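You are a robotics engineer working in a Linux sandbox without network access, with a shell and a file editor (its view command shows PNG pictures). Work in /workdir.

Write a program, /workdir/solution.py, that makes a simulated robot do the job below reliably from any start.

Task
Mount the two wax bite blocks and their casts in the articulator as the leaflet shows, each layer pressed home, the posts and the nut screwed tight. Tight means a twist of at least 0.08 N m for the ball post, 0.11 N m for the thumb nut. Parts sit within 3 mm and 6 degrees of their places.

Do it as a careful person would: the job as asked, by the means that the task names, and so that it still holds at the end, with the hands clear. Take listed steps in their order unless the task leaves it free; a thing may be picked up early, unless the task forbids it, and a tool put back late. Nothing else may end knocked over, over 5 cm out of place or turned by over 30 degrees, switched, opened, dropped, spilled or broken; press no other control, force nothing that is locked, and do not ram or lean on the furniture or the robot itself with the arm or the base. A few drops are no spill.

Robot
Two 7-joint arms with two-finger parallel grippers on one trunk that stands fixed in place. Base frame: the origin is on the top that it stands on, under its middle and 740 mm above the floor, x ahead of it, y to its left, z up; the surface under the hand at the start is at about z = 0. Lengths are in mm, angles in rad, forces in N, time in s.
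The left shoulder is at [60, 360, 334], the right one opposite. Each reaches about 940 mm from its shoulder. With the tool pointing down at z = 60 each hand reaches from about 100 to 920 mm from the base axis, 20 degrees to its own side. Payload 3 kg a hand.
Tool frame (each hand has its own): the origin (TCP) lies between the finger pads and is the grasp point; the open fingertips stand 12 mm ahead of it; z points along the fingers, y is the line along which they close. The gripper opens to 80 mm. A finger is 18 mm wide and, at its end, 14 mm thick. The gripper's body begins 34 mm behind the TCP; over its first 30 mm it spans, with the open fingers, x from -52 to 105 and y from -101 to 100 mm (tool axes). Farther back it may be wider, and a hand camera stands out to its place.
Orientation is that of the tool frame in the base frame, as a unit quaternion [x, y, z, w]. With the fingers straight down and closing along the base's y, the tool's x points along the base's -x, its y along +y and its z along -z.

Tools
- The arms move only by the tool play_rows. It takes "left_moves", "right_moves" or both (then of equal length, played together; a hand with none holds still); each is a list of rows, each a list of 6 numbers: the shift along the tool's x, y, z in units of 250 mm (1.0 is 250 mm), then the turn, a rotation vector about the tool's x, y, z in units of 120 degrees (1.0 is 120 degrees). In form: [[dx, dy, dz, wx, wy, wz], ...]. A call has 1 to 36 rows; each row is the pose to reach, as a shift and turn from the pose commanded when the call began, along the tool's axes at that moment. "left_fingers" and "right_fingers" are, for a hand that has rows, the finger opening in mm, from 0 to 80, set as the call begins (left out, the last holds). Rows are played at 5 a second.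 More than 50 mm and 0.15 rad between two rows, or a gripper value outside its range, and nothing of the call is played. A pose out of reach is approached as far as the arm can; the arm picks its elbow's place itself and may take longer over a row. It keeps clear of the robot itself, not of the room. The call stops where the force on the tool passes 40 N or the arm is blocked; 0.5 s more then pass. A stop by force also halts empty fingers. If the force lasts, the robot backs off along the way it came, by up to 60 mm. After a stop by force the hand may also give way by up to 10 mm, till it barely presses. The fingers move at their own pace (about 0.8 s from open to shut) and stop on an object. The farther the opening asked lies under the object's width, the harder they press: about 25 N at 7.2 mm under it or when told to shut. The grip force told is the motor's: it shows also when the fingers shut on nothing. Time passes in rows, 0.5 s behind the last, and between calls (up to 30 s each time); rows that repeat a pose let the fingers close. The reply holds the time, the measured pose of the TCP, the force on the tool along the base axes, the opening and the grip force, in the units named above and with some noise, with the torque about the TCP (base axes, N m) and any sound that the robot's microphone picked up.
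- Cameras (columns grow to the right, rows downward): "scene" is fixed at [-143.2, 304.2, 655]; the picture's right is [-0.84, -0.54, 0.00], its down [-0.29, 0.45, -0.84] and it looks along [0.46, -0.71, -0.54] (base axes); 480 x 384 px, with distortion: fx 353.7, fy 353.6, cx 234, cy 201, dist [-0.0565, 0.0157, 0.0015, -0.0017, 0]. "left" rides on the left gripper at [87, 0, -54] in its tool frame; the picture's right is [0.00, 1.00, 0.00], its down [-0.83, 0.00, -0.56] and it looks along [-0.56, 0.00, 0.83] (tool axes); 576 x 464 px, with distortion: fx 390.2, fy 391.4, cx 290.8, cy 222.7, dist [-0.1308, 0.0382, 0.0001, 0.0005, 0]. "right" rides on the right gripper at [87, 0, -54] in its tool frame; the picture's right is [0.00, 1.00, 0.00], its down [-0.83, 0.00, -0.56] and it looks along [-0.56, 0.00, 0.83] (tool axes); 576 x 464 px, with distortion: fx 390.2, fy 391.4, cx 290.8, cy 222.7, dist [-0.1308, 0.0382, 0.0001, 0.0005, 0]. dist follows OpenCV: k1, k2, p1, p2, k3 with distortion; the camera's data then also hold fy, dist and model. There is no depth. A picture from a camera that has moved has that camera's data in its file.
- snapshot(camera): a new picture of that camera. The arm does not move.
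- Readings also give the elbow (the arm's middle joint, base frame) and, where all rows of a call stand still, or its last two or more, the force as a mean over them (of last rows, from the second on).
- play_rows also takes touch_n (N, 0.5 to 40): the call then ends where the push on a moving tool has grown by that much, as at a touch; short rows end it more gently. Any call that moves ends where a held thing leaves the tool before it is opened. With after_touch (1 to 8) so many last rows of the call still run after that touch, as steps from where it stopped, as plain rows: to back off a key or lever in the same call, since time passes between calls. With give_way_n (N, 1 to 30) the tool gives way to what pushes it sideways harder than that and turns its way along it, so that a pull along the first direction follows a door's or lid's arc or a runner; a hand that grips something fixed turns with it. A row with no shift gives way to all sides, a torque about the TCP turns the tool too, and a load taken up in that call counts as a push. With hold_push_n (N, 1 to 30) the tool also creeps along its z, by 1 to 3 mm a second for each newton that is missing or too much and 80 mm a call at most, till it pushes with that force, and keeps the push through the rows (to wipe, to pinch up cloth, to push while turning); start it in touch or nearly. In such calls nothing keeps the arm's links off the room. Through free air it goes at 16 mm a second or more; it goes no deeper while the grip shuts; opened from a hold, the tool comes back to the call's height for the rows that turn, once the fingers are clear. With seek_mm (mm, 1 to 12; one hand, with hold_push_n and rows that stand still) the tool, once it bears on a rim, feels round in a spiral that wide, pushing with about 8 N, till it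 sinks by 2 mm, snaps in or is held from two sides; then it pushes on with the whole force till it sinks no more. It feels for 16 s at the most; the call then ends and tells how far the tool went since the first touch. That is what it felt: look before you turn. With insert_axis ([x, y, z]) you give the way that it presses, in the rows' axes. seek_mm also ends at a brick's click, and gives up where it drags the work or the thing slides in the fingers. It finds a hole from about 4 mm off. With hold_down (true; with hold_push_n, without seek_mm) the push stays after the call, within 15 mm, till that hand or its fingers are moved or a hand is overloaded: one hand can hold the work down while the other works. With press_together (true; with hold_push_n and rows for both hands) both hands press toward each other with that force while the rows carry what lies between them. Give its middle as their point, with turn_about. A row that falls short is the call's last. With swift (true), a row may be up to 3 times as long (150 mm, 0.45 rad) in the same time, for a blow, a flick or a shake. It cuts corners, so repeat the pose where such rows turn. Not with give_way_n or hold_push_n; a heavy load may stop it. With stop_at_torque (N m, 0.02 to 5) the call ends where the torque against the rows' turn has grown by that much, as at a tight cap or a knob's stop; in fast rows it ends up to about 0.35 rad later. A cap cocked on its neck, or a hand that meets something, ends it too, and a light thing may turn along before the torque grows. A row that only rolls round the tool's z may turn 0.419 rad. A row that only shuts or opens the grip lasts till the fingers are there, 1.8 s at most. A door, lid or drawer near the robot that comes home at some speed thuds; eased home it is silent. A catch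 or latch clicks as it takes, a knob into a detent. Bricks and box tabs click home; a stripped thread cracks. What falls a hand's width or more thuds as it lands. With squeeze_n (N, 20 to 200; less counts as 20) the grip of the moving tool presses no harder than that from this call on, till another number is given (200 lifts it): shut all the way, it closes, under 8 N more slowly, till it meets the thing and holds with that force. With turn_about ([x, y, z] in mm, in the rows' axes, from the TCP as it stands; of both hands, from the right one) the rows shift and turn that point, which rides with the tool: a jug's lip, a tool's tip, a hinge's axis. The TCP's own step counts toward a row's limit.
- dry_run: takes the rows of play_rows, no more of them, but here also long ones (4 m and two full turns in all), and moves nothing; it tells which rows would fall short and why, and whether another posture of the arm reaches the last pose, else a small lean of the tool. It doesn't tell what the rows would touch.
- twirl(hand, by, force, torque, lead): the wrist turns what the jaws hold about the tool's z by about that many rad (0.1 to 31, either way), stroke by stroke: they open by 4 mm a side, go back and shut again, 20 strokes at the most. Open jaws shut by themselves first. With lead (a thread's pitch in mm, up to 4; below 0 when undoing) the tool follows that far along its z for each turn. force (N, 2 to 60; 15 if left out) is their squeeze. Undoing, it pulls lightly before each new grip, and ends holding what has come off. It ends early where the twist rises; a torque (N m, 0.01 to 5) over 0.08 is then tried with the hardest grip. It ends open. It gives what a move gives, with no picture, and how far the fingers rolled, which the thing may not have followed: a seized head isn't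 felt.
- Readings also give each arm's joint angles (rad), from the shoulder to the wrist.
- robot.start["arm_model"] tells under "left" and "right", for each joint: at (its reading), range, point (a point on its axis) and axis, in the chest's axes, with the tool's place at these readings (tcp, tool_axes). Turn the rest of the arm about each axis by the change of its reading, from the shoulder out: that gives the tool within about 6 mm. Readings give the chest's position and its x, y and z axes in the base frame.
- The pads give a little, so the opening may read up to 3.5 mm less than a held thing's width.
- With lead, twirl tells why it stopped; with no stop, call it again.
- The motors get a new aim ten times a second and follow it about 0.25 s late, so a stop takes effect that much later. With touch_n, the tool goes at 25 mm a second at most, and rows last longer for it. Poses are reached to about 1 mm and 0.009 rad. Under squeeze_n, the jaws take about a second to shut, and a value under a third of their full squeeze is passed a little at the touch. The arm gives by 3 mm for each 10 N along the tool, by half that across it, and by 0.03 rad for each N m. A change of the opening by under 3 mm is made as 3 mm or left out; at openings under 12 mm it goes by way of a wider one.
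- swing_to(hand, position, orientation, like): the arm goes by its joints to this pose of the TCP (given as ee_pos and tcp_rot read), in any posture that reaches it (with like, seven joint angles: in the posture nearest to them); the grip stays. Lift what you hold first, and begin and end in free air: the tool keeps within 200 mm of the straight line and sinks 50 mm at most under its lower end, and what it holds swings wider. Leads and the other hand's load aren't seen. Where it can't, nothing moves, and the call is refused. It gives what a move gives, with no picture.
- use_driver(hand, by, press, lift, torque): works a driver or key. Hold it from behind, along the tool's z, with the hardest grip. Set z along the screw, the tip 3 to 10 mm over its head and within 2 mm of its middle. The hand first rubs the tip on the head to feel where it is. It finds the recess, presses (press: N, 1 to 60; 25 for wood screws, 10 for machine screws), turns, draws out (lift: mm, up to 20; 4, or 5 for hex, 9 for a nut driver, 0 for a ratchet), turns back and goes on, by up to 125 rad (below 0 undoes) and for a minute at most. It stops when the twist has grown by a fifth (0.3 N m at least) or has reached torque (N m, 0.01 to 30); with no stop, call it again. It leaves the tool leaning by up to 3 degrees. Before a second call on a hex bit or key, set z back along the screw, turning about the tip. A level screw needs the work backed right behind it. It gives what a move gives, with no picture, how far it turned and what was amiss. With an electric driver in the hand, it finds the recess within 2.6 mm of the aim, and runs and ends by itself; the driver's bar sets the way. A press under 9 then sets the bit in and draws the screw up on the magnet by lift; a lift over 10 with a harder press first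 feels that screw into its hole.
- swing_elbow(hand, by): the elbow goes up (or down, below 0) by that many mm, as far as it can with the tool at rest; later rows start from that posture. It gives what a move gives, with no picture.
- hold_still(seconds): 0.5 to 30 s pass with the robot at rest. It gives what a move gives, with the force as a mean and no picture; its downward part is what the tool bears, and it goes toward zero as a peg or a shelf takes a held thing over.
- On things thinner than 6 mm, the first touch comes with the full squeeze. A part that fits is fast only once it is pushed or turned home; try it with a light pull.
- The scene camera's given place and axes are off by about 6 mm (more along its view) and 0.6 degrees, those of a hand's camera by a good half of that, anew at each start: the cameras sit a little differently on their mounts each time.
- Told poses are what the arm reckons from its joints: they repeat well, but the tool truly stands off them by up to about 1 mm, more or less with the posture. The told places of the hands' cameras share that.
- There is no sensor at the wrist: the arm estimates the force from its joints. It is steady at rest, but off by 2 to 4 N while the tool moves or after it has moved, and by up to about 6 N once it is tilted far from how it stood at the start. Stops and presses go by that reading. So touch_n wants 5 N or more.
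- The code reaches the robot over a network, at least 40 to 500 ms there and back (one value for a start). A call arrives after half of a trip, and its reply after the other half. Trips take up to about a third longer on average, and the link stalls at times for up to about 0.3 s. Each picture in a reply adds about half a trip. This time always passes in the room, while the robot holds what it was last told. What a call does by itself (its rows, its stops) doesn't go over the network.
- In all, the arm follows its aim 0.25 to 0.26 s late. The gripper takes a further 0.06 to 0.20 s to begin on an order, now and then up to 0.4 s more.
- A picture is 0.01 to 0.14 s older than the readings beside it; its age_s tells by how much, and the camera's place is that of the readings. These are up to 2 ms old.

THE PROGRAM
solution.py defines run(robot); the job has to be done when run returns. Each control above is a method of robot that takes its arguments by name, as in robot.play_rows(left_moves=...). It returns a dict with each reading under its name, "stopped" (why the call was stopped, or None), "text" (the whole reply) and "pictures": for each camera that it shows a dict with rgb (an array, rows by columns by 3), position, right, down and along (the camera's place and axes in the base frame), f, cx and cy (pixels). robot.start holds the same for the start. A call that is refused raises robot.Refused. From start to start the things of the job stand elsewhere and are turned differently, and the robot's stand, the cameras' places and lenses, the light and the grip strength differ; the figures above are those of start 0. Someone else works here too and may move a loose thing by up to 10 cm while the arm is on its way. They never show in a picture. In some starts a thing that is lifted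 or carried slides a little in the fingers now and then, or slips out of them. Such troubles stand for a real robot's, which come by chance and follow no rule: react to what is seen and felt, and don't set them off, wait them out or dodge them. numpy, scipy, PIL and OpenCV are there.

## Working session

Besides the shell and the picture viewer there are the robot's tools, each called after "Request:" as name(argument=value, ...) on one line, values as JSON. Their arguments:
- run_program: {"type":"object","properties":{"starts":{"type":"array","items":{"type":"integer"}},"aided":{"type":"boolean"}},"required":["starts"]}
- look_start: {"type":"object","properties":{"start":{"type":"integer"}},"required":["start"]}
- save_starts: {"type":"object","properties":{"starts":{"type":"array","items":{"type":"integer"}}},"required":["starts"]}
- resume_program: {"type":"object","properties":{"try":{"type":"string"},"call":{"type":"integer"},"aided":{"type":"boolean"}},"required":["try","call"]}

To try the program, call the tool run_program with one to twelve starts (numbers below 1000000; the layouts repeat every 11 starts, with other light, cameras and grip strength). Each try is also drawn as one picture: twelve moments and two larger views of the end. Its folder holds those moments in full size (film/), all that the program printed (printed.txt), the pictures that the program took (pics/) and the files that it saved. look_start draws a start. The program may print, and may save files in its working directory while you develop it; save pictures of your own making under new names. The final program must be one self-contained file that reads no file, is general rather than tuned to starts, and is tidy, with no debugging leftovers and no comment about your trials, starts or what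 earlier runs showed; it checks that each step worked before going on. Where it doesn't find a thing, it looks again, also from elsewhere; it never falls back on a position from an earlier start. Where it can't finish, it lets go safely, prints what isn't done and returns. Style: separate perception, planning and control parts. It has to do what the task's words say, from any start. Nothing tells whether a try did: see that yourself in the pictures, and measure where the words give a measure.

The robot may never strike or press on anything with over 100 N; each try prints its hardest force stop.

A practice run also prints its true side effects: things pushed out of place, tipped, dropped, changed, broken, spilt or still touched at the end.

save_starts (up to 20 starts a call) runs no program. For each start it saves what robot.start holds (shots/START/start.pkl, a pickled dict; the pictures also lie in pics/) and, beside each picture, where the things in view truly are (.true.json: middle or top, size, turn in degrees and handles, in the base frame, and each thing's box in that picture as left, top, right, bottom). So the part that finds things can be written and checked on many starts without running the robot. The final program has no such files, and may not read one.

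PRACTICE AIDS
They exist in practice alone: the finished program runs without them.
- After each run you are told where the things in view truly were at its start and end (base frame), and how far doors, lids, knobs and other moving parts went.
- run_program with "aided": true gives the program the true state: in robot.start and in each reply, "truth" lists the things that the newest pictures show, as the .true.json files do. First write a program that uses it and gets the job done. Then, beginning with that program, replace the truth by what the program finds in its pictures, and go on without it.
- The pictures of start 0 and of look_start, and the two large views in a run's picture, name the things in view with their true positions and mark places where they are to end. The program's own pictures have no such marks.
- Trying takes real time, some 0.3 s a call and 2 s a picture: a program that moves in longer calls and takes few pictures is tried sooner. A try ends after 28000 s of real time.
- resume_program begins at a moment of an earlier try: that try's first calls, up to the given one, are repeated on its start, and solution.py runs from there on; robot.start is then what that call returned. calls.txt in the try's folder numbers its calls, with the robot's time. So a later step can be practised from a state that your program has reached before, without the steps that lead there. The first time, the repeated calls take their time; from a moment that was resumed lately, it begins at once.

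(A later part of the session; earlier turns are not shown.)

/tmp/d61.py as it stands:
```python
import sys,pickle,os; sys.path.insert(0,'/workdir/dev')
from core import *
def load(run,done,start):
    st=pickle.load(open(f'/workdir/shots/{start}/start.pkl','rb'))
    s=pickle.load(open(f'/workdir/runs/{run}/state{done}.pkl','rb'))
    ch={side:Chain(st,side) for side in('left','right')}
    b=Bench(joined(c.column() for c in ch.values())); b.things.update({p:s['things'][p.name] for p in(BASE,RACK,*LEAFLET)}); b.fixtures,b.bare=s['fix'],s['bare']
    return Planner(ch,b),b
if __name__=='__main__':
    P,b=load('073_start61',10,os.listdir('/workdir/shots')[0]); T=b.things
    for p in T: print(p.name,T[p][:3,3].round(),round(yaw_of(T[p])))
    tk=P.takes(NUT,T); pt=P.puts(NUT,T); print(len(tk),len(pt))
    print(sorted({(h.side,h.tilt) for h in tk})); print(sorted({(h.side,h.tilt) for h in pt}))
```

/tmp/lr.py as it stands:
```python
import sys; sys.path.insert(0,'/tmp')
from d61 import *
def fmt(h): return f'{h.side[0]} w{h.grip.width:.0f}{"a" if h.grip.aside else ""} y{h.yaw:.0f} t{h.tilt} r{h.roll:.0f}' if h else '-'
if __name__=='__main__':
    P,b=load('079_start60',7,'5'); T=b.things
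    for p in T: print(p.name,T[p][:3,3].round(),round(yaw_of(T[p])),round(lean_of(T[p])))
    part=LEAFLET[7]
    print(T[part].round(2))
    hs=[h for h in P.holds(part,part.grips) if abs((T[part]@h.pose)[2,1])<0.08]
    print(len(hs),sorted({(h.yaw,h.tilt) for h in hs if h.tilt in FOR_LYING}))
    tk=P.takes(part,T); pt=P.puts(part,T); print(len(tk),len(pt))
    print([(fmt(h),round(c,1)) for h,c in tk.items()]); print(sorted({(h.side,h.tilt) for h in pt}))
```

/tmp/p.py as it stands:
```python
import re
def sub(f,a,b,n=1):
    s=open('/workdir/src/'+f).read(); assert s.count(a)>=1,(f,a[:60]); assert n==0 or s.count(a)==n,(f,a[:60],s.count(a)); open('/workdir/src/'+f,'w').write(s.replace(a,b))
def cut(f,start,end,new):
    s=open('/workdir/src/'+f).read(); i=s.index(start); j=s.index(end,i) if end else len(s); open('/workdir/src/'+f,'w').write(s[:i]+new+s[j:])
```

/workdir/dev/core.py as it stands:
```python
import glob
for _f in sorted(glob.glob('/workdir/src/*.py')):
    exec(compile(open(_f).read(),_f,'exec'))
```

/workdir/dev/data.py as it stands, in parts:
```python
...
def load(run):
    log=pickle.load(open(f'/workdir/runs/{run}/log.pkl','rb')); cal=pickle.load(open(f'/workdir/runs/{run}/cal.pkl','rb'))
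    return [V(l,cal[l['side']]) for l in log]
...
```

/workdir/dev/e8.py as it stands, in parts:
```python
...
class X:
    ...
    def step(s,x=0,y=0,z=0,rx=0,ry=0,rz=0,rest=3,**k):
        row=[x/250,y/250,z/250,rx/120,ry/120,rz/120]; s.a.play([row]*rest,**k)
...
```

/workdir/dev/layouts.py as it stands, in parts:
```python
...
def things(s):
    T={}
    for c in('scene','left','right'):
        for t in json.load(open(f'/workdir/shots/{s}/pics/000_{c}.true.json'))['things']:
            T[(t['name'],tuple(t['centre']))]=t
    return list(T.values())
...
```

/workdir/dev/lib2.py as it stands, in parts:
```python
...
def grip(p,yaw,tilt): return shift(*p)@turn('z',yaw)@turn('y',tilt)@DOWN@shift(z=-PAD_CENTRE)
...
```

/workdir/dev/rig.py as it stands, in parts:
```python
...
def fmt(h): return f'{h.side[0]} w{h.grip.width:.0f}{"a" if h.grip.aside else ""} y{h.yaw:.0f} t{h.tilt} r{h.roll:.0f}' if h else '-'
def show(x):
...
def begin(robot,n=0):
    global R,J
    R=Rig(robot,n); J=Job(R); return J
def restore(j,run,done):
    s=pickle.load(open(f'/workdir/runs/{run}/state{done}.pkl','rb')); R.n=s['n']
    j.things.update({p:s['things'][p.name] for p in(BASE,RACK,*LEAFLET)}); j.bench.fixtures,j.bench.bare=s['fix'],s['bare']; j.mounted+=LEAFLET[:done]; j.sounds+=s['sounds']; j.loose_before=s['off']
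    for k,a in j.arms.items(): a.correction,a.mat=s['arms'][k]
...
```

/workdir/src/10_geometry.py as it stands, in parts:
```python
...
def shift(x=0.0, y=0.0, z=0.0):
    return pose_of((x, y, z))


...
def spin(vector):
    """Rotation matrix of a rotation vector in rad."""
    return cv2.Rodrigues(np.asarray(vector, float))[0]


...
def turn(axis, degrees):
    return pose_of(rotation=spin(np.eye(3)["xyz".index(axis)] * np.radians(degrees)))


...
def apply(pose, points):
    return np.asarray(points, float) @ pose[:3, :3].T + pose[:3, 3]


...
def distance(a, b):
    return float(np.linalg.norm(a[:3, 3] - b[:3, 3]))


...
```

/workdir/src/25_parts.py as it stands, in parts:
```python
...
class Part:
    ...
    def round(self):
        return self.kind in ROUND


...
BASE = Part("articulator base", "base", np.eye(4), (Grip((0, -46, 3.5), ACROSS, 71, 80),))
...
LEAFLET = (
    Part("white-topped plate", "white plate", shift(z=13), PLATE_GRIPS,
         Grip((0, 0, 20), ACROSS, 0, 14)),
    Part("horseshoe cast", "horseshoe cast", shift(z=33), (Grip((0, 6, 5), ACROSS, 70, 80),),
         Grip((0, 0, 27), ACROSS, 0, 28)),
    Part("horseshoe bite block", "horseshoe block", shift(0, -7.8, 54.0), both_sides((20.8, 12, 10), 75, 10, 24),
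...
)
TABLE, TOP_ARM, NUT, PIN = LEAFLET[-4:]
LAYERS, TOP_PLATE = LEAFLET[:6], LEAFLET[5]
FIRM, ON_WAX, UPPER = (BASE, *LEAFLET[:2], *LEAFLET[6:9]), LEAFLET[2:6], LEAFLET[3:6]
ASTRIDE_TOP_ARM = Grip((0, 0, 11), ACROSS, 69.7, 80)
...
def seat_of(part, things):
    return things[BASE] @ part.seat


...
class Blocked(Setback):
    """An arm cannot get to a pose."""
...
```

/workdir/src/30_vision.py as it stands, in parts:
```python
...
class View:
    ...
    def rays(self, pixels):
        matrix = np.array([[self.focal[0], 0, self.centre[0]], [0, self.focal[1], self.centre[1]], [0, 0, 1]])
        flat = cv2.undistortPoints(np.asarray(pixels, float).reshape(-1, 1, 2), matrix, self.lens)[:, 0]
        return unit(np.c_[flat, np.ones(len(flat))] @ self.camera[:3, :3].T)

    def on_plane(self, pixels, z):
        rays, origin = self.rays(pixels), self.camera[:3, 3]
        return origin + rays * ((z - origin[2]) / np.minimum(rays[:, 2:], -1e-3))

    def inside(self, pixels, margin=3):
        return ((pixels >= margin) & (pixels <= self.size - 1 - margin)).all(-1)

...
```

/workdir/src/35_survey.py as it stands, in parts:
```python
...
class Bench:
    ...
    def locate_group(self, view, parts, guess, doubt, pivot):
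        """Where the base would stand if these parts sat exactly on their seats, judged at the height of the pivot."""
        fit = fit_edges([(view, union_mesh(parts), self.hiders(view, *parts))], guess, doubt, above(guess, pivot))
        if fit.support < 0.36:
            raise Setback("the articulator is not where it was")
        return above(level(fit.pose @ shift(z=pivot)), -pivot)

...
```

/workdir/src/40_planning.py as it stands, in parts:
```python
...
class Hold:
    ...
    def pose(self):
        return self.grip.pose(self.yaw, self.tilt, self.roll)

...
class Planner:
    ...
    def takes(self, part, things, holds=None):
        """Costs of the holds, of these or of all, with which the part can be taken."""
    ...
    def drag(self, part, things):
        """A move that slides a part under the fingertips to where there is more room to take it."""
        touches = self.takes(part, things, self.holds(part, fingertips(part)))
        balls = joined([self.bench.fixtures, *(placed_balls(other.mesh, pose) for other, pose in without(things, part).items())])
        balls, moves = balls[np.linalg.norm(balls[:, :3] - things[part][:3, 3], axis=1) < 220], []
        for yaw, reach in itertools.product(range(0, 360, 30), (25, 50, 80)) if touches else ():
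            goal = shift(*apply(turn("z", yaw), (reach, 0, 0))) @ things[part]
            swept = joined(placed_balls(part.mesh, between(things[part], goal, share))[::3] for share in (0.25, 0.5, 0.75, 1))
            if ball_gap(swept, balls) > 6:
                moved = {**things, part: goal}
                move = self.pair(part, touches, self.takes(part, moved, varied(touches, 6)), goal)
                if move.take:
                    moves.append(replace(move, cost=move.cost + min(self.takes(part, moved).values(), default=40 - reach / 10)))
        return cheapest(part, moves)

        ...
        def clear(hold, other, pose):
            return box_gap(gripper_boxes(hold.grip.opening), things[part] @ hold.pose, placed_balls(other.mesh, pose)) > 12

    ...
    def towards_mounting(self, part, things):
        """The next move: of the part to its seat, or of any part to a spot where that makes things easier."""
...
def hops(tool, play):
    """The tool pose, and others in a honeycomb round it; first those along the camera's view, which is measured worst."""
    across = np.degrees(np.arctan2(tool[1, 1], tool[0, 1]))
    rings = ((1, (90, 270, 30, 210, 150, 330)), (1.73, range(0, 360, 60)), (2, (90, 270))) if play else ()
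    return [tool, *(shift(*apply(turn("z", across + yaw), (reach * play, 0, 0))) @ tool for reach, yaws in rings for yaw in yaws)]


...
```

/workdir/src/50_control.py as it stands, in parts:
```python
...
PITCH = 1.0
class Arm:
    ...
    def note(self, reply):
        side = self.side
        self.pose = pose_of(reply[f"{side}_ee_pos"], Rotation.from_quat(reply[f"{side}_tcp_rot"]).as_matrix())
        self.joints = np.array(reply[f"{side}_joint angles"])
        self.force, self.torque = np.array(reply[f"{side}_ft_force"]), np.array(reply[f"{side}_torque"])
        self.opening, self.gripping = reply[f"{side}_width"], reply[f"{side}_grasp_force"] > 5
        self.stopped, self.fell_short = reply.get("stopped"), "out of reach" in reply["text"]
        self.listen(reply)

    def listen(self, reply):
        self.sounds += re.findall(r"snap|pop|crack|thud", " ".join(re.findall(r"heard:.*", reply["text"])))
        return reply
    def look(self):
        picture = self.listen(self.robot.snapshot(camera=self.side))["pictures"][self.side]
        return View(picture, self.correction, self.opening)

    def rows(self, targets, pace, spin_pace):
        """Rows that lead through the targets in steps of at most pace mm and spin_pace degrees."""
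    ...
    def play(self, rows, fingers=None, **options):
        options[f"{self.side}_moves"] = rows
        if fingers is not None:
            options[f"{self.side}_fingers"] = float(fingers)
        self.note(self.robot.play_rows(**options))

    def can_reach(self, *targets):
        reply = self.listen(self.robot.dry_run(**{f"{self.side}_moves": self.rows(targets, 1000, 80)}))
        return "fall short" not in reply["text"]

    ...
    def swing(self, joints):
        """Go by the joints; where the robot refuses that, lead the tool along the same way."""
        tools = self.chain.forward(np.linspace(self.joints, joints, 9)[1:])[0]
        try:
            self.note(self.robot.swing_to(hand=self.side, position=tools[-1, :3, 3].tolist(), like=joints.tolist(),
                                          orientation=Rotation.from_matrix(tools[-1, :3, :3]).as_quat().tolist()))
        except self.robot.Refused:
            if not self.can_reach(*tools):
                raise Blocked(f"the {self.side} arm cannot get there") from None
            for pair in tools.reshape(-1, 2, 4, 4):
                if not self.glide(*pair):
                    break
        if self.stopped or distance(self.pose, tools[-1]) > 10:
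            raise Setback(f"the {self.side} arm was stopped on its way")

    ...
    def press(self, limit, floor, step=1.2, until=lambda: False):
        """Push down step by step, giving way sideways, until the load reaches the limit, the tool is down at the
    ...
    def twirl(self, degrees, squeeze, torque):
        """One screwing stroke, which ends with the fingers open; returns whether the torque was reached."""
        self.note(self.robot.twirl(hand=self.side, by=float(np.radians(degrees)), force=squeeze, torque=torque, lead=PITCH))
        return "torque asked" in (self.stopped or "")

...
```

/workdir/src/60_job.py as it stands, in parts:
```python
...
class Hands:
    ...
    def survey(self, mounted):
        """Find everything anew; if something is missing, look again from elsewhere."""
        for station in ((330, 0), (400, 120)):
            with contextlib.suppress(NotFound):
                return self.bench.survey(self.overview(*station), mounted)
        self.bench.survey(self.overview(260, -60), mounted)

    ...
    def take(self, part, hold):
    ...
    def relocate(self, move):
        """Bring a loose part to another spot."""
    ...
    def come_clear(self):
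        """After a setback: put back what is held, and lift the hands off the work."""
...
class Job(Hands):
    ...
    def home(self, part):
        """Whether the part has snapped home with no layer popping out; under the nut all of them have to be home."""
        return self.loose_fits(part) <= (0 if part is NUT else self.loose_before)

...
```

```bash
cd /workdir; grep -A16 -m1 "===== palate" runs/092_start107/trace.txt | cut -c1-150; grep -n "def fit_edges" -A62 src/30_vision.py
```

```text
[221 455s] ===== palate bite block
[221 455s] towards_mounting palate bite block . -> <palate bite block 0.7 r w62 y90 t26 r0 > r w62 y90 t26 r0 @[ 389.3 -475.1   74.2  -89.5    0. ]>
[221 455s] take palate bite block r w62 y90 t26 r0
[226 464s]      fit locate s=0.49 n=345 d=[-0.1  2.  -0.2 -0.   0.  -0.5]
[229 471s]    grasp w=62.2 f=18.9
[233 478s] put_on r w62 y90 t26 r0
[234 478s]      fit measure_held s=0.46 n=371 d=[-1.2  0.2  0.4 -1.2 -1.2 -0.7]
[234 478s]      fit measure_held s=0.47 n=365 d=[ 0.5  0.1 -3.  -0.9 -0.5 -0.7]
[234 478s]      fit measure_held s=0.36 n=438 d=[-0.9  0.9 -2.6 -1.2  1.5 -3.1]
[234 478s]      fit measure_held s=0.36 n=434 d=[ 0.8  0.7 -6.2 -1.1  1.4 -3.1]
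[234 478s]      fit measure_held s=0.24 n=432 d=[-0.6 -1.1 -1.5 -0.7 -3.4 -0.6]
[234 478s]      fit measure_held s=0.21 n=436 d=[ 0.6 -0.2  3.1  0.  -5.2  0.3]
[234 478s]      fit measure_held s=0.22 n=414 d=[ 0.1  0.   1.5  0.7 -2.6  1. ]
[236 481s]      fit measure_held s=0.46 n=372 d=[ 1.  -0.3 -1.2 -3.   1.2 -0.6]
[236 481s]      fit measure_held s=0.48 n=374 d=[ 2.8 -0.5 -4.8 -2.7  1.1 -0.5]
[236 481s]      fit measure_held s=0.36 n=424 d=[ 1.2  0.5 -4.1 -0.1  4.5 -2.5]
[236 481s]      fit measure_held s=0.24 n=447 d=[ 0.5 -1.2  1.2  0.7 -3.3  0.6]
133:def fit_edges(scenes, pose, doubt, frame=None, search=True):
134-    """Move a mesh from a guessed pose onto the edges of the pictures.
135-
136-    A scene is (view, mesh, bodies that may hide it). Doubt is the standard deviation of the guess for
137-    three shifts and three turns in the given frame, by default the mesh's own.
138-    """
139-    frame = pose if frame is None else frame
140-    local, doubt = inverse(frame) @ pose, np.maximum(np.asarray(doubt, float), 1e-4)
141-
142-    def measure(step, reach, spacing):
143-        moved, slopes, profiles = frame @ nudge(step) @ local, [], []
144-        for view, mesh, others in scenes:
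145-            line = outline(view, mesh, moved, others, spacing)
146-            if len(line.points):
147-                poses = [frame @ nudge(step + 0.01 * way) @ local for way in np.eye(6)]
148-                moves = np.stack([view.project(apply(p, line.points)) - line.pixels for p in poses], 1) / 0.01
149-                slopes.append((moves * line.normals[:, None]).sum(-1) * doubt)
150-                span = reach or int(np.clip(2.5 * np.linalg.norm(slopes[-1], axis=1).max(), 8, 60))
151-                profiles.append(edge_profiles(view, line.pixels, line.normals, span))
152-        if sum(map(len, slopes)) < 12:
153-            return None, None
154-        width = max(profile.shape[1] for profile in profiles)
155-        return np.vstack(slopes), np.vstack([np.pad(p, ((0, 0), ((width - p.shape[1]) // 2,) * 2)) for p in profiles])
156-
157-    step = np.zeros(6)
158-    for stage, widths in enumerate(((3.0, 2.0, 1.5), (1.5, 1.0, 1.0), (1.0, 0.8, 0.8))):
159-        if stage == 0 and search:
160-            slopes, profiles = measure(step, None, 6.0)
161-            if slopes is None:
162-                return Fit(pose)
163-            step = doubt * search_edges(slopes, edge_peaks(profiles)[1])
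164-        slopes, profiles = measure(step, 9, 3.0)
165-        if slopes is None:
166-            return Fit(pose)
167-        change, support, covariance = settle_edges(slopes, *edge_peaks(profiles), step / doubt, widths)
168-        step = step + doubt * change
169-    return Fit(rigid(frame @ nudge(step) @ local), support, len(slopes), doubt * np.sqrt(np.diag(covariance)))
170-
171-
172-def search_edges(slopes, weights):
173-    """The step, in units of doubt, that brings most outline points onto edges; found by a narrowing random search."""
174-    random, middle, rows = np.random.default_rng(0), weights.shape[1] // 2, np.arange(len(weights))
175-    best, sway = np.zeros((1, 6)), np.median(np.linalg.norm(slopes, axis=1))
176-    for scale, tries in ((1.2, 4000), (0.35, 60), (0.12, 60), (0.05, 60)):
177-        blur = float(np.clip(0.3 * scale * sway, 1.0, 4.0))
178-        merit = np.minimum(gaussian_filter1d(weights ** 2, blur, axis=1, mode="constant") * blur * 2.5, 1.0)
179-        steps = np.vstack([best, (best[:, None] + scale * random.standard_normal((len(best), tries, 6))).reshape(-1, 6)])
180-        columns = np.clip(np.rint(steps @ slopes.T).astype(int) + middle, 0, 2 * middle)
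181-        score = merit[rows, columns].mean(1) - 0.004 * (steps ** 2).sum(1)
182-        best = steps[np.argsort(-score)[:30]]
183-    return best[0]
184-
185-
186-def settle_edges(slopes, offsets, weights, start, widths):
187-    """Least squares with soft matches between outline points and edges, in units of doubt."""
188-    change = np.zeros(6)
189-    for width in np.repeat(widths, 3):
190-        match = weights * np.exp(-0.5 * ((offsets - (slopes @ change)[:, None]) / width) ** 2)
191-        found = match.sum(1)
192-        target = (match * offsets).sum(1) / np.maximum(found, 1e-9)
193-        trust = found / (found + 0.25) / max(1.0, len(slopes) / 60) / (0.6 * width) ** 2
194-        normal = slopes.T @ (slopes * trust[:, None]) + np.eye(6)
195-        change = np.linalg.solve(normal, slopes.T @ (trust * target) - start)
```

```bash
cd /workdir; cat > /tmp/t2.py <<'E'
import sys,time; sys.path.insert(0,'/tmp')
from lr import *
P,b=load('092_start103',9,'4'); T=b.things; part=TOP_ARM; T[part]=shift(440.5,-367,0)@turn('z',-91)
for i in range(5):
    t=time.time(); m=P.towards_mounting(part,T)
    print(m.part.name,round(m.cost,1),fmt(m.take),m.take and m.take.grip.point,fmt(m.put),None if m.goal is None else m.goal[:3,3].round(),round(time.time()-t,1),'s')
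    if not m.take or distance(m.goal,seat_of(part,T))<1: break
    T[m.part]=m.goal
E
python /tmp/t2.py; cat > solution.py <<'E'
import sys; sys.path.insert(0,'/workdir/dev')
from rig import *
def run(robot):
    j=begin(robot); restore(j,'092_start103',9)
    try:
        j.survey(j.mounted)
        for i in range(3):
            m=j.planner.towards_mounting(TOP_ARM,j.things); print(show(m))
            if m.take.grip.width: break
            try: j.relocate(m)
            except Setback as e: print(e); j.come_clear(); j.survey(j.mounted)
    except Exception: traceback.print_exc(file=OUT); print(traceback.format_exc()[-400:])
E
```

```text
top arm 2.2 r w0 y120 t33 r0 (np.int64(0), np.int64(24), np.int64(17)) r w0 y120 t33 r0 [ 440. -287.    0.] 16.0 s
top arm 0.1 r w32 y90 t0 r0 (0, 24, 10.5) r w32 y90 t0 r0 [ 401. -468.  119.] 1.8 s
```

Request:
resume_program(try="092_start103", call=653)

```text
start 103: the program ran to its end; ended at 1594 s after 32 calls; force stops 0; side effects: none; picture: runs/096_start103/film.png
truly, at the start (base frame, mm): articulator base middle [277.0, -470.0, 12.0], turned -87.0 degrees; articulator top arm middle [458.0, -461.0, 9.0], turned 0.0 degrees; incisal pin middle [285.0, -694.0, 69.0], turned -97.0 degrees; white-topped mounting plate middle [204.0, -323.0, 13.0], turned -98.0 degrees; horseshoe master cast middle [324.0, -325.0, 14.0], turned -96.0 degrees; horseshoe bite block middle [434.0, -307.0, 10.0], turned -80.0 degrees; palate bite block middle [193.0, -594.0, 10.0], turned -81.0 degrees; keyed master cast middle [312.0, -594.0, 13.0], turned -80.0 degrees; blue-topped mounting plate middle [396.0, -637.0, 19.0], turned -93.0 degrees; ball post middle [179.0, -682.0, 64.0], turned 83.0 degrees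; ball post middle [233.0, -688.0, 64.0], turned 83.0 degrees; incisal table middle [258.0, -246.0, 7.0], turned 82.0 degrees; thumb nut middle [311.0, -250.0, 8.0], turned 95.0 degrees; flask lid middle [490.0, -30.0, 6.0], turned -90.0 degrees; flasking leaflet middle [642.0, 145.0, 133.0], turned -90.0 degrees; clamp spring middle [491.0, 90.0, 21.0], turned -90.0 degrees
truly, at the end (base frame, mm): articulator base middle [395.0, -469.0, 12.0], turned -93.0 degrees; articulator top arm middle [405.0, -308.0, 9.0], turned -92.0 degrees; incisal pin middle [285.0, -694.0, 69.0], turned -97.0 degrees; white-topped mounting plate middle [400.0, -469.0, 26.0], turned -92.0 degrees; horseshoe master cast middle [398.0, -469.0, 47.0], turned -92.0 degrees; horseshoe bite block middle [352.0, -717.0, 31.0], turned 170.0 degrees; palate bite block middle [368.0, -704.0, 32.0], turned 156.0 degrees; keyed master cast middle [384.0, -698.0, 34.0], turned 165.0 degrees; blue-topped mounting plate middle [405.0, -683.0, 36.0], turned 165.0 degrees; ball post middle [461.0, -522.0, 71.0], turned -164.0 degrees; ball post middle [466.0, -422.0, 71.0], turned -117.0 degrees; incisal table middle [335.0, -469.0, 24.0], turned -110.0 degrees; thumb nut middle [311.0, -250.0, 8.0], turned 95.0 degrees; knock-out disc middle [435.0, -170.0, 4.0], turned -90.0 degrees; waxed lower denture middle [341.0, -170.0, 11.0], turned -84.0 degrees; blue stone cast middle [244.0, -170.0, 11.0], turned -95.0 degrees
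<top arm 2.7 r w0 y120 t33 r0 > r w0 y120 t33 r0 @[ 405.6 -300.3    0.   -91.9    0. ]>
<top arm 1.3 r w32 y90 t-14 r0 > r w32 y90 t-14 r0 @[ 400.5 -468.1  119.5  -92.2    0. ]>
```

```bash
cd /workdir; cut -c1-200 runs/096_start103/trace.txt; ls runs/096_start103/pics | tr '\n' ' '; ls runs/096_start103/film
```

```text
[628 0s] survey (white-topped plate, horseshoe cast, horseshoe bite block, palate bite block, keyed cast, blue-topped plate, first ball post, second ball post, incisal table)
[641 1532s] towards_mounting top arm . -> <top arm 2.7 r w0 y120 t33 r0 > r w0 y120 t33 r0 @[ 405.6 -300.3    0.   -91.9    0. ]>
[641 1532s] drag <top arm 2.7 r w0 y120 t33 r0 > r w0 y120 t33 r0 @[ 405.6 -300.3    0.   -91.9    0. ]>
[646 1569s]      fit locate s=0.96 n=517 d=[-0.5 -0.7 -0.1  0.1  0.   0. ]
[657 1584s]    press over floor 13.1:-0(0) 11.9:-0(1) 11.3:-0(1) 10.0:-0(1) 9.5:-0(1) 8.4:-0(1) 8.4:3(1) 8.4:3(1) 8.4:5(1) 8.4:9(1)
[660 1594s]      fit locate s=0.94 n=436 d=[ 6.3  3.   0.2  0.1 -0.  -0.2]
[660 1594s] towards_mounting top arm . -> <top arm 1.3 r w32 y90 t-14 r0 > r w32 y90 t-14 r0 @[ 400.5 -468.1  119.5  -92.2    0. ]>
714_left.json 714_left.png 716_left.json 716_left.png 718_left.json 718_left.png 721_right.json 721_right.png 723_right.json 723_right.png 725_right.json 725_right.png 730_right.json 730_right.png 745_right.json 745_right.png 00_0s.png
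01_39s.png
02_105s.png
03_173s.png
04_245s.png
05_352s.png
06_552s.png
07_769s.png
08_971s.png
09_1139s.png
10_1417s.png
11_1594s.png
```

```bash
cd /workdir; python - <<'E'
import cv2,numpy as np
d='runs/096_start103/'
ims=[cv2.imread(d+f) for f in('pics/723_right.png','pics/730_right.png','pics/745_right.png')]
f=[cv2.resize(cv2.imread(d+'film/'+x),(576,464)) for x in('10_1417s.png','11_1594s.png')]
cv2.imwrite('/tmp/pv.png',np.vstack([np.hstack(ims),np.hstack(f+[f[0]*0])]))
E
```

```text
(no output)
```

View /tmp/pv.png

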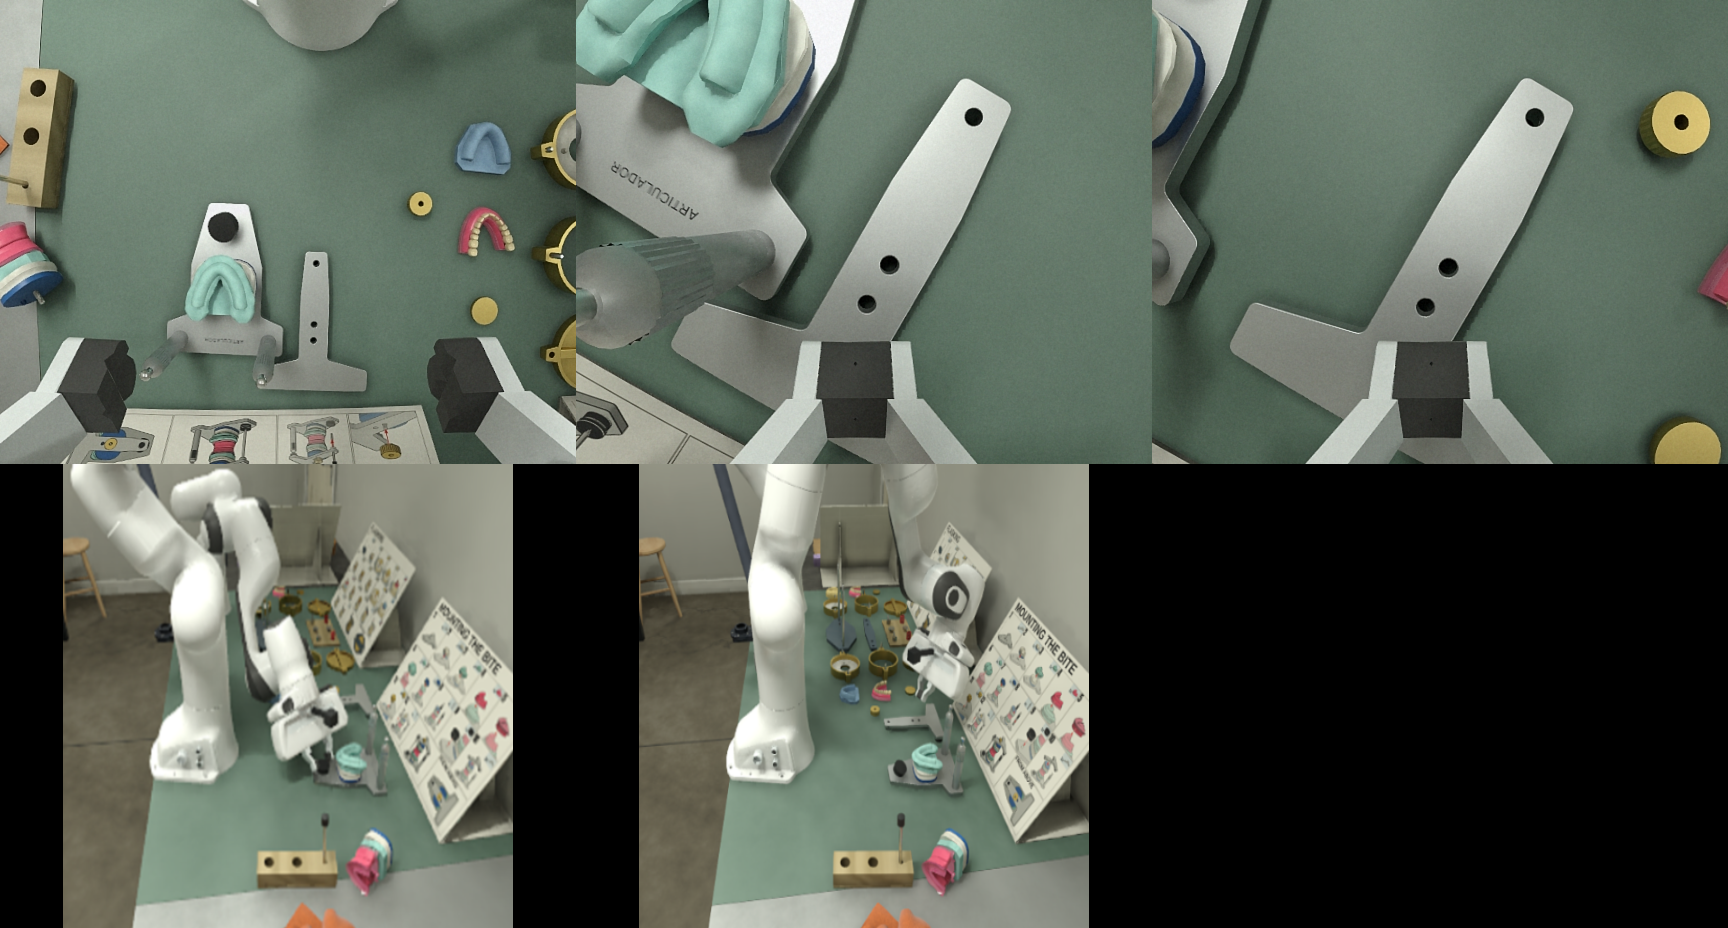

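```bash
cd /workdir; python - <<'E'
import sys; sys.path.insert(0,'/tmp')
from p import sub,cut
f='50_control.py'
sub(f,'''        self.listen(reply)

    def listen(self, reply):
        self.sounds +=''','''
    def call(self, control, **arguments):
        """Use one of the robot's controls, and keep what was heard meanwhile."""
        try:
            reply = control(**arguments)
        except self.robot.Refused as refusal:
            raise Blocked(f"the {self.side} arm refused a call ({refusal})") from None
        self.sounds +=''')
sub(f,'self.listen(self.robot.snapshot(camera=self.side))','self.call(self.robot.snapshot, camera=self.side)')
sub(f,'self.note(self.robot.play_rows(**options))','self.note(self.call(self.robot.play_rows, **options))')
sub(f,'self.listen(self.robot.dry_run(**{f"{self.side}_moves": self.rows(targets, 1000, 80)}))','self.call(self.robot.dry_run, **{f"{self.side}_moves": self.rows(targets, 1000, 80)})')
sub(f,'''        try:
            self.note(self.robot.swing_to(hand=self.side, position=tools[-1, :3, 3].tolist(), like=joints.tolist(),
                                          orientation=Rotation.from_matrix(tools[-1, :3, :3]).as_quat().tolist()))
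        except self.robot.Refused:
''','''        position, orientation = tools[-1, :3, 3], Rotation.from_matrix(tools[-1, :3, :3]).as_quat()
        try:
            self.note(self.call(self.robot.swing_to, hand=self.side, position=position.tolist(),
                                orientation=orientation.tolist(), like=joints.tolist()))
        except Blocked:
''')
sub(f,'''        self.note(self.robot.twirl(hand=self.side, by=float(np.radians(degrees)), force=squeeze, torque=torque, lead=PITCH))
''','''        by = float(np.radians(degrees))
        self.note(self.call(self.robot.twirl, hand=self.side, by=by, force=squeeze, torque=torque, lead=PITCH))
''')
E
awk 'length>125{print FILENAME":"FNR": "length}' src/*.py | wc -l; awk 'length>130{print FILENAME":"FNR": "$0}' src/*.py; sh dev/build.sh; python - <<'E'
import ast,re
s=open('/workdir/solution.py').read(); t=ast.parse(s); names=set()
for n in ast.walk(t):
    if isinstance(n,(ast.FunctionDef,ast.ClassDef)): names.add(n.name)
    if isinstance(n,ast.Name) and isinstance(n.ctx,ast.Store): names.add(n.id)
    if isinstance(n,ast.Attribute) and isinstance(n.ctx,ast.Store): names.add(n.attr)
    if isinstance(n,ast.alias): names.add((n.asname or n.name).split('.')[0])
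print([n for n in names if len(re.findall(r'\b'+n+r'\b',s))<2])
E
sed -n 1,32p src/10_geometry.py
```

```text
18
src/35_survey.py:229:         base = self.locate_group(view, [part for part in FIRM if part in built], self.things[BASE], (1.5, 1.5, 0.7, 0.3, 0.3, 0.5), 140)
src/40_planning.py:183:         offsets = [(0, 0), *(reach * spin((0, 0, np.radians(yaw)))[:2, 0] for reach in (25, 60, 120) for yaw in range(0, 360, 45))]
src/40_planning.py:378:         ways = [(cost + sum(5 if other.kind == "post" else 2 for other in blockers), hold, blockers) for hold, cost in takes.items()
src/40_planning.py:427:         goals = [base @ shift(x, y) @ turn("z", yaw) for x in range(-30, 31, 10) for y in range(40, 141, 20) for yaw in (-10, 0, 10)]
src/40_planning.py:447:     best = {(hold.side, hold.grip, hold.yaw // 45, round(hold.tilt / 22)): hold for hold in sorted(costs, key=costs.get, reverse=True)}
src/60_job.py:344:             load = arm.press(part.force, floor + (part.drop or -3) if last else arm.pose[2, 3] - 9, 0.7 if part in ON_WAX else 1.2,
  2132  12608 107529 solution.py
['on_plane', 'LAYERS', 'TABLE']
import contextlib
import functools
import itertools
import re
from dataclasses import dataclass, field, replace

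import cv2
import numpy as np
from scipy.interpolate import CubicSpline
from scipy.ndimage import gaussian_filter1d, maximum_filter1d
from scipy.spatial.distance import cdist
from scipy.spatial.transform import Rotation


# ----------------------------------------------------------------------------------------------
# Geometry. Poses are 4 x 4 matrices, lengths are in mm, angles in degrees unless said otherwise.
# ----------------------------------------------------------------------------------------------

def pose_of(position=(0, 0, 0), rotation=None):
    pose = np.eye(4)
    pose[:3, 3] = position
    if rotation is not None:
        pose[:3, :3] = rotation
    return pose


def shift(x=0.0, y=0.0, z=0.0):
    return pose_of((x, y, z))


NOWHERE = shift(1e4)
```

```bash
cd /workdir; grep -n "def on_plane" -B1 -A7 src/*.py; grep -n "on_plane\|LAYERS\|\bTABLE\b" dev/rig.py dev/lib2.py dev/feas.py dev/surveys.py | head
```

```text
src/30_vision.py-42-
src/30_vision.py:43:    def on_plane(self, pixels, z):
src/30_vision.py-44-        rays, origin = self.rays(pixels), self.camera[:3, 3]
src/30_vision.py-45-        return origin + rays * ((z - origin[2]) / np.minimum(rays[:, 2:], -1e-3))
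src/30_vision.py-46-
src/30_vision.py-47-    def inside(self, pixels, margin=3):
src/30_vision.py-48-        return ((pixels >= margin) & (pixels <= self.size - 1 - margin)).all(-1)
src/30_vision.py-49-
src/30_vision.py-50-    def hidden(self, points, bodies):
```

```bash
cd /workdir; python - <<'E'
import sys; sys.path.insert(0,'/tmp')
from p import sub,cut
cut('30_vision.py','    def on_plane(','    def inside(','')
sub('25_parts.py','''TABLE, TOP_ARM, NUT, PIN = LEAFLET[-4:]
LAYERS, TOP_PLATE = LEAFLET[:6], LEAFLET[5]
''','''TOP_PLATE, TOP_ARM, NUT, PIN = LEAFLET[5], *LEAFLET[-3:]
''')
sub('35_survey.py','''        base = self.locate_group(view, [part for part in FIRM if part in built], self.things[BASE], (1.5, 1.5, 0.7, 0.3, 0.3, 0.5), 140)
''','''        firm = [part for part in FIRM if part in built]
        base = self.locate_group(view, firm, self.things[BASE], (1.5, 1.5, 0.7, 0.3, 0.3, 0.5), 140)
''')
f='40_planning.py'
sub(f,'''        offsets = [(0, 0), *(reach * spin((0, 0, np.radians(yaw)))[:2, 0] for reach in (25, 60, 120) for yaw in range(0, 360, 45))]
''','''        offsets = [(0, 0), *(polar(reach, yaw) for reach in (25, 60, 120) for yaw in range(0, 360, 45))]
''')
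sub(f,'shift(*apply(turn("z", yaw), (reach, 0, 0)))','shift(*polar(reach, yaw))')
sub(f,'shift(*apply(turn("z", across + yaw), (reach * play, 0, 0)))','shift(*polar(reach * play, across + yaw))')
sub(f,'''        ways = [(cost + sum(5 if other.kind == "post" else 2 for other in blockers), hold, blockers) for hold, cost in takes.items()
                for blockers in [[other for other in loose if not clear(hold, other, things[other])]] if blockers]
''','''        ways = []
        for hold, cost in takes.items():
            blockers = [other for other in loose if not clear(hold, other, things[other])]
            if blockers:
                ways.append((cost + sum(5 if other.kind == "post" else 2 for other in blockers), hold, blockers))
''')
sub(f,'''        goals = [base @ shift(x, y) @ turn("z", yaw) for x in range(-30, 31, 10) for y in range(40, 141, 20) for yaw in (-10, 0, 10)]
''','''        goals = [base @ shift(x, y) @ turn("z", yaw)
                 for x, y, yaw in itertools.product(range(-30, 31, 10), range(40, 141, 20), (-10, 0, 10))]
''')
sub(f,'''round(hold.tilt / 22)): hold for hold in sorted(costs, key=costs.get, reverse=True)}''','''round(hold.tilt / 22)): hold
            for hold in sorted(costs, key=costs.get, reverse=True)}''')
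sub('60_job.py','''            load = arm.press(part.force, floor + (part.drop or -3) if last else arm.pose[2, 3] - 9, 0.7 if part in ON_WAX else 1.2,
                             lambda: part.snaps and self.home(part))
''','''            bottom = floor + (part.drop or -3) if last else arm.pose[2, 3] - 9
            load = arm.press(part.force, bottom, 0.7 if part in ON_WAX else 1.2, lambda: part.snaps and self.home(part))
''')
sub('10_geometry.py','''NOWHERE = shift(1e4)
''','''NOWHERE = shift(1e4)


def polar(reach, yaw):
    return reach * np.cos(np.radians(yaw)), reach * np.sin(np.radians(yaw))
''')
s=open('src/10_geometry.py').read()
open('src/10_geometry.py','w').write('''"""Mounts two wax bite blocks and their casts in a dental articulator, in the order of the leaflet.

Perception finds the parts in pictures from above and measures them by fitting their shapes to the edges in the hand
cameras' pictures. Planning picks the hand, grip and route that have room. Control lowers each part by feel, listens
for the push fits to snap home, screws the posts and the nut up to a torque, and looks at the result of each step.
"""
'''+s)
E
sh dev/build.sh; grep -c "rays(" solution.py; python /tmp/t2.py; cp dev/stub.py solution.py
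```

```text
  2143  12668 107911 solution.py
1
top arm 2.2 r w0 y120 t33 r0 (np.int64(0), np.int64(24), np.int64(17)) r w0 y120 t33 r0 [ 440. -287.    0.] 14.9 s
top arm 0.1 r w32 y90 t0 r0 (0, 24, 10.5) r w32 y90 t0 r0 [ 401. -468.  119.] 1.1 s
```

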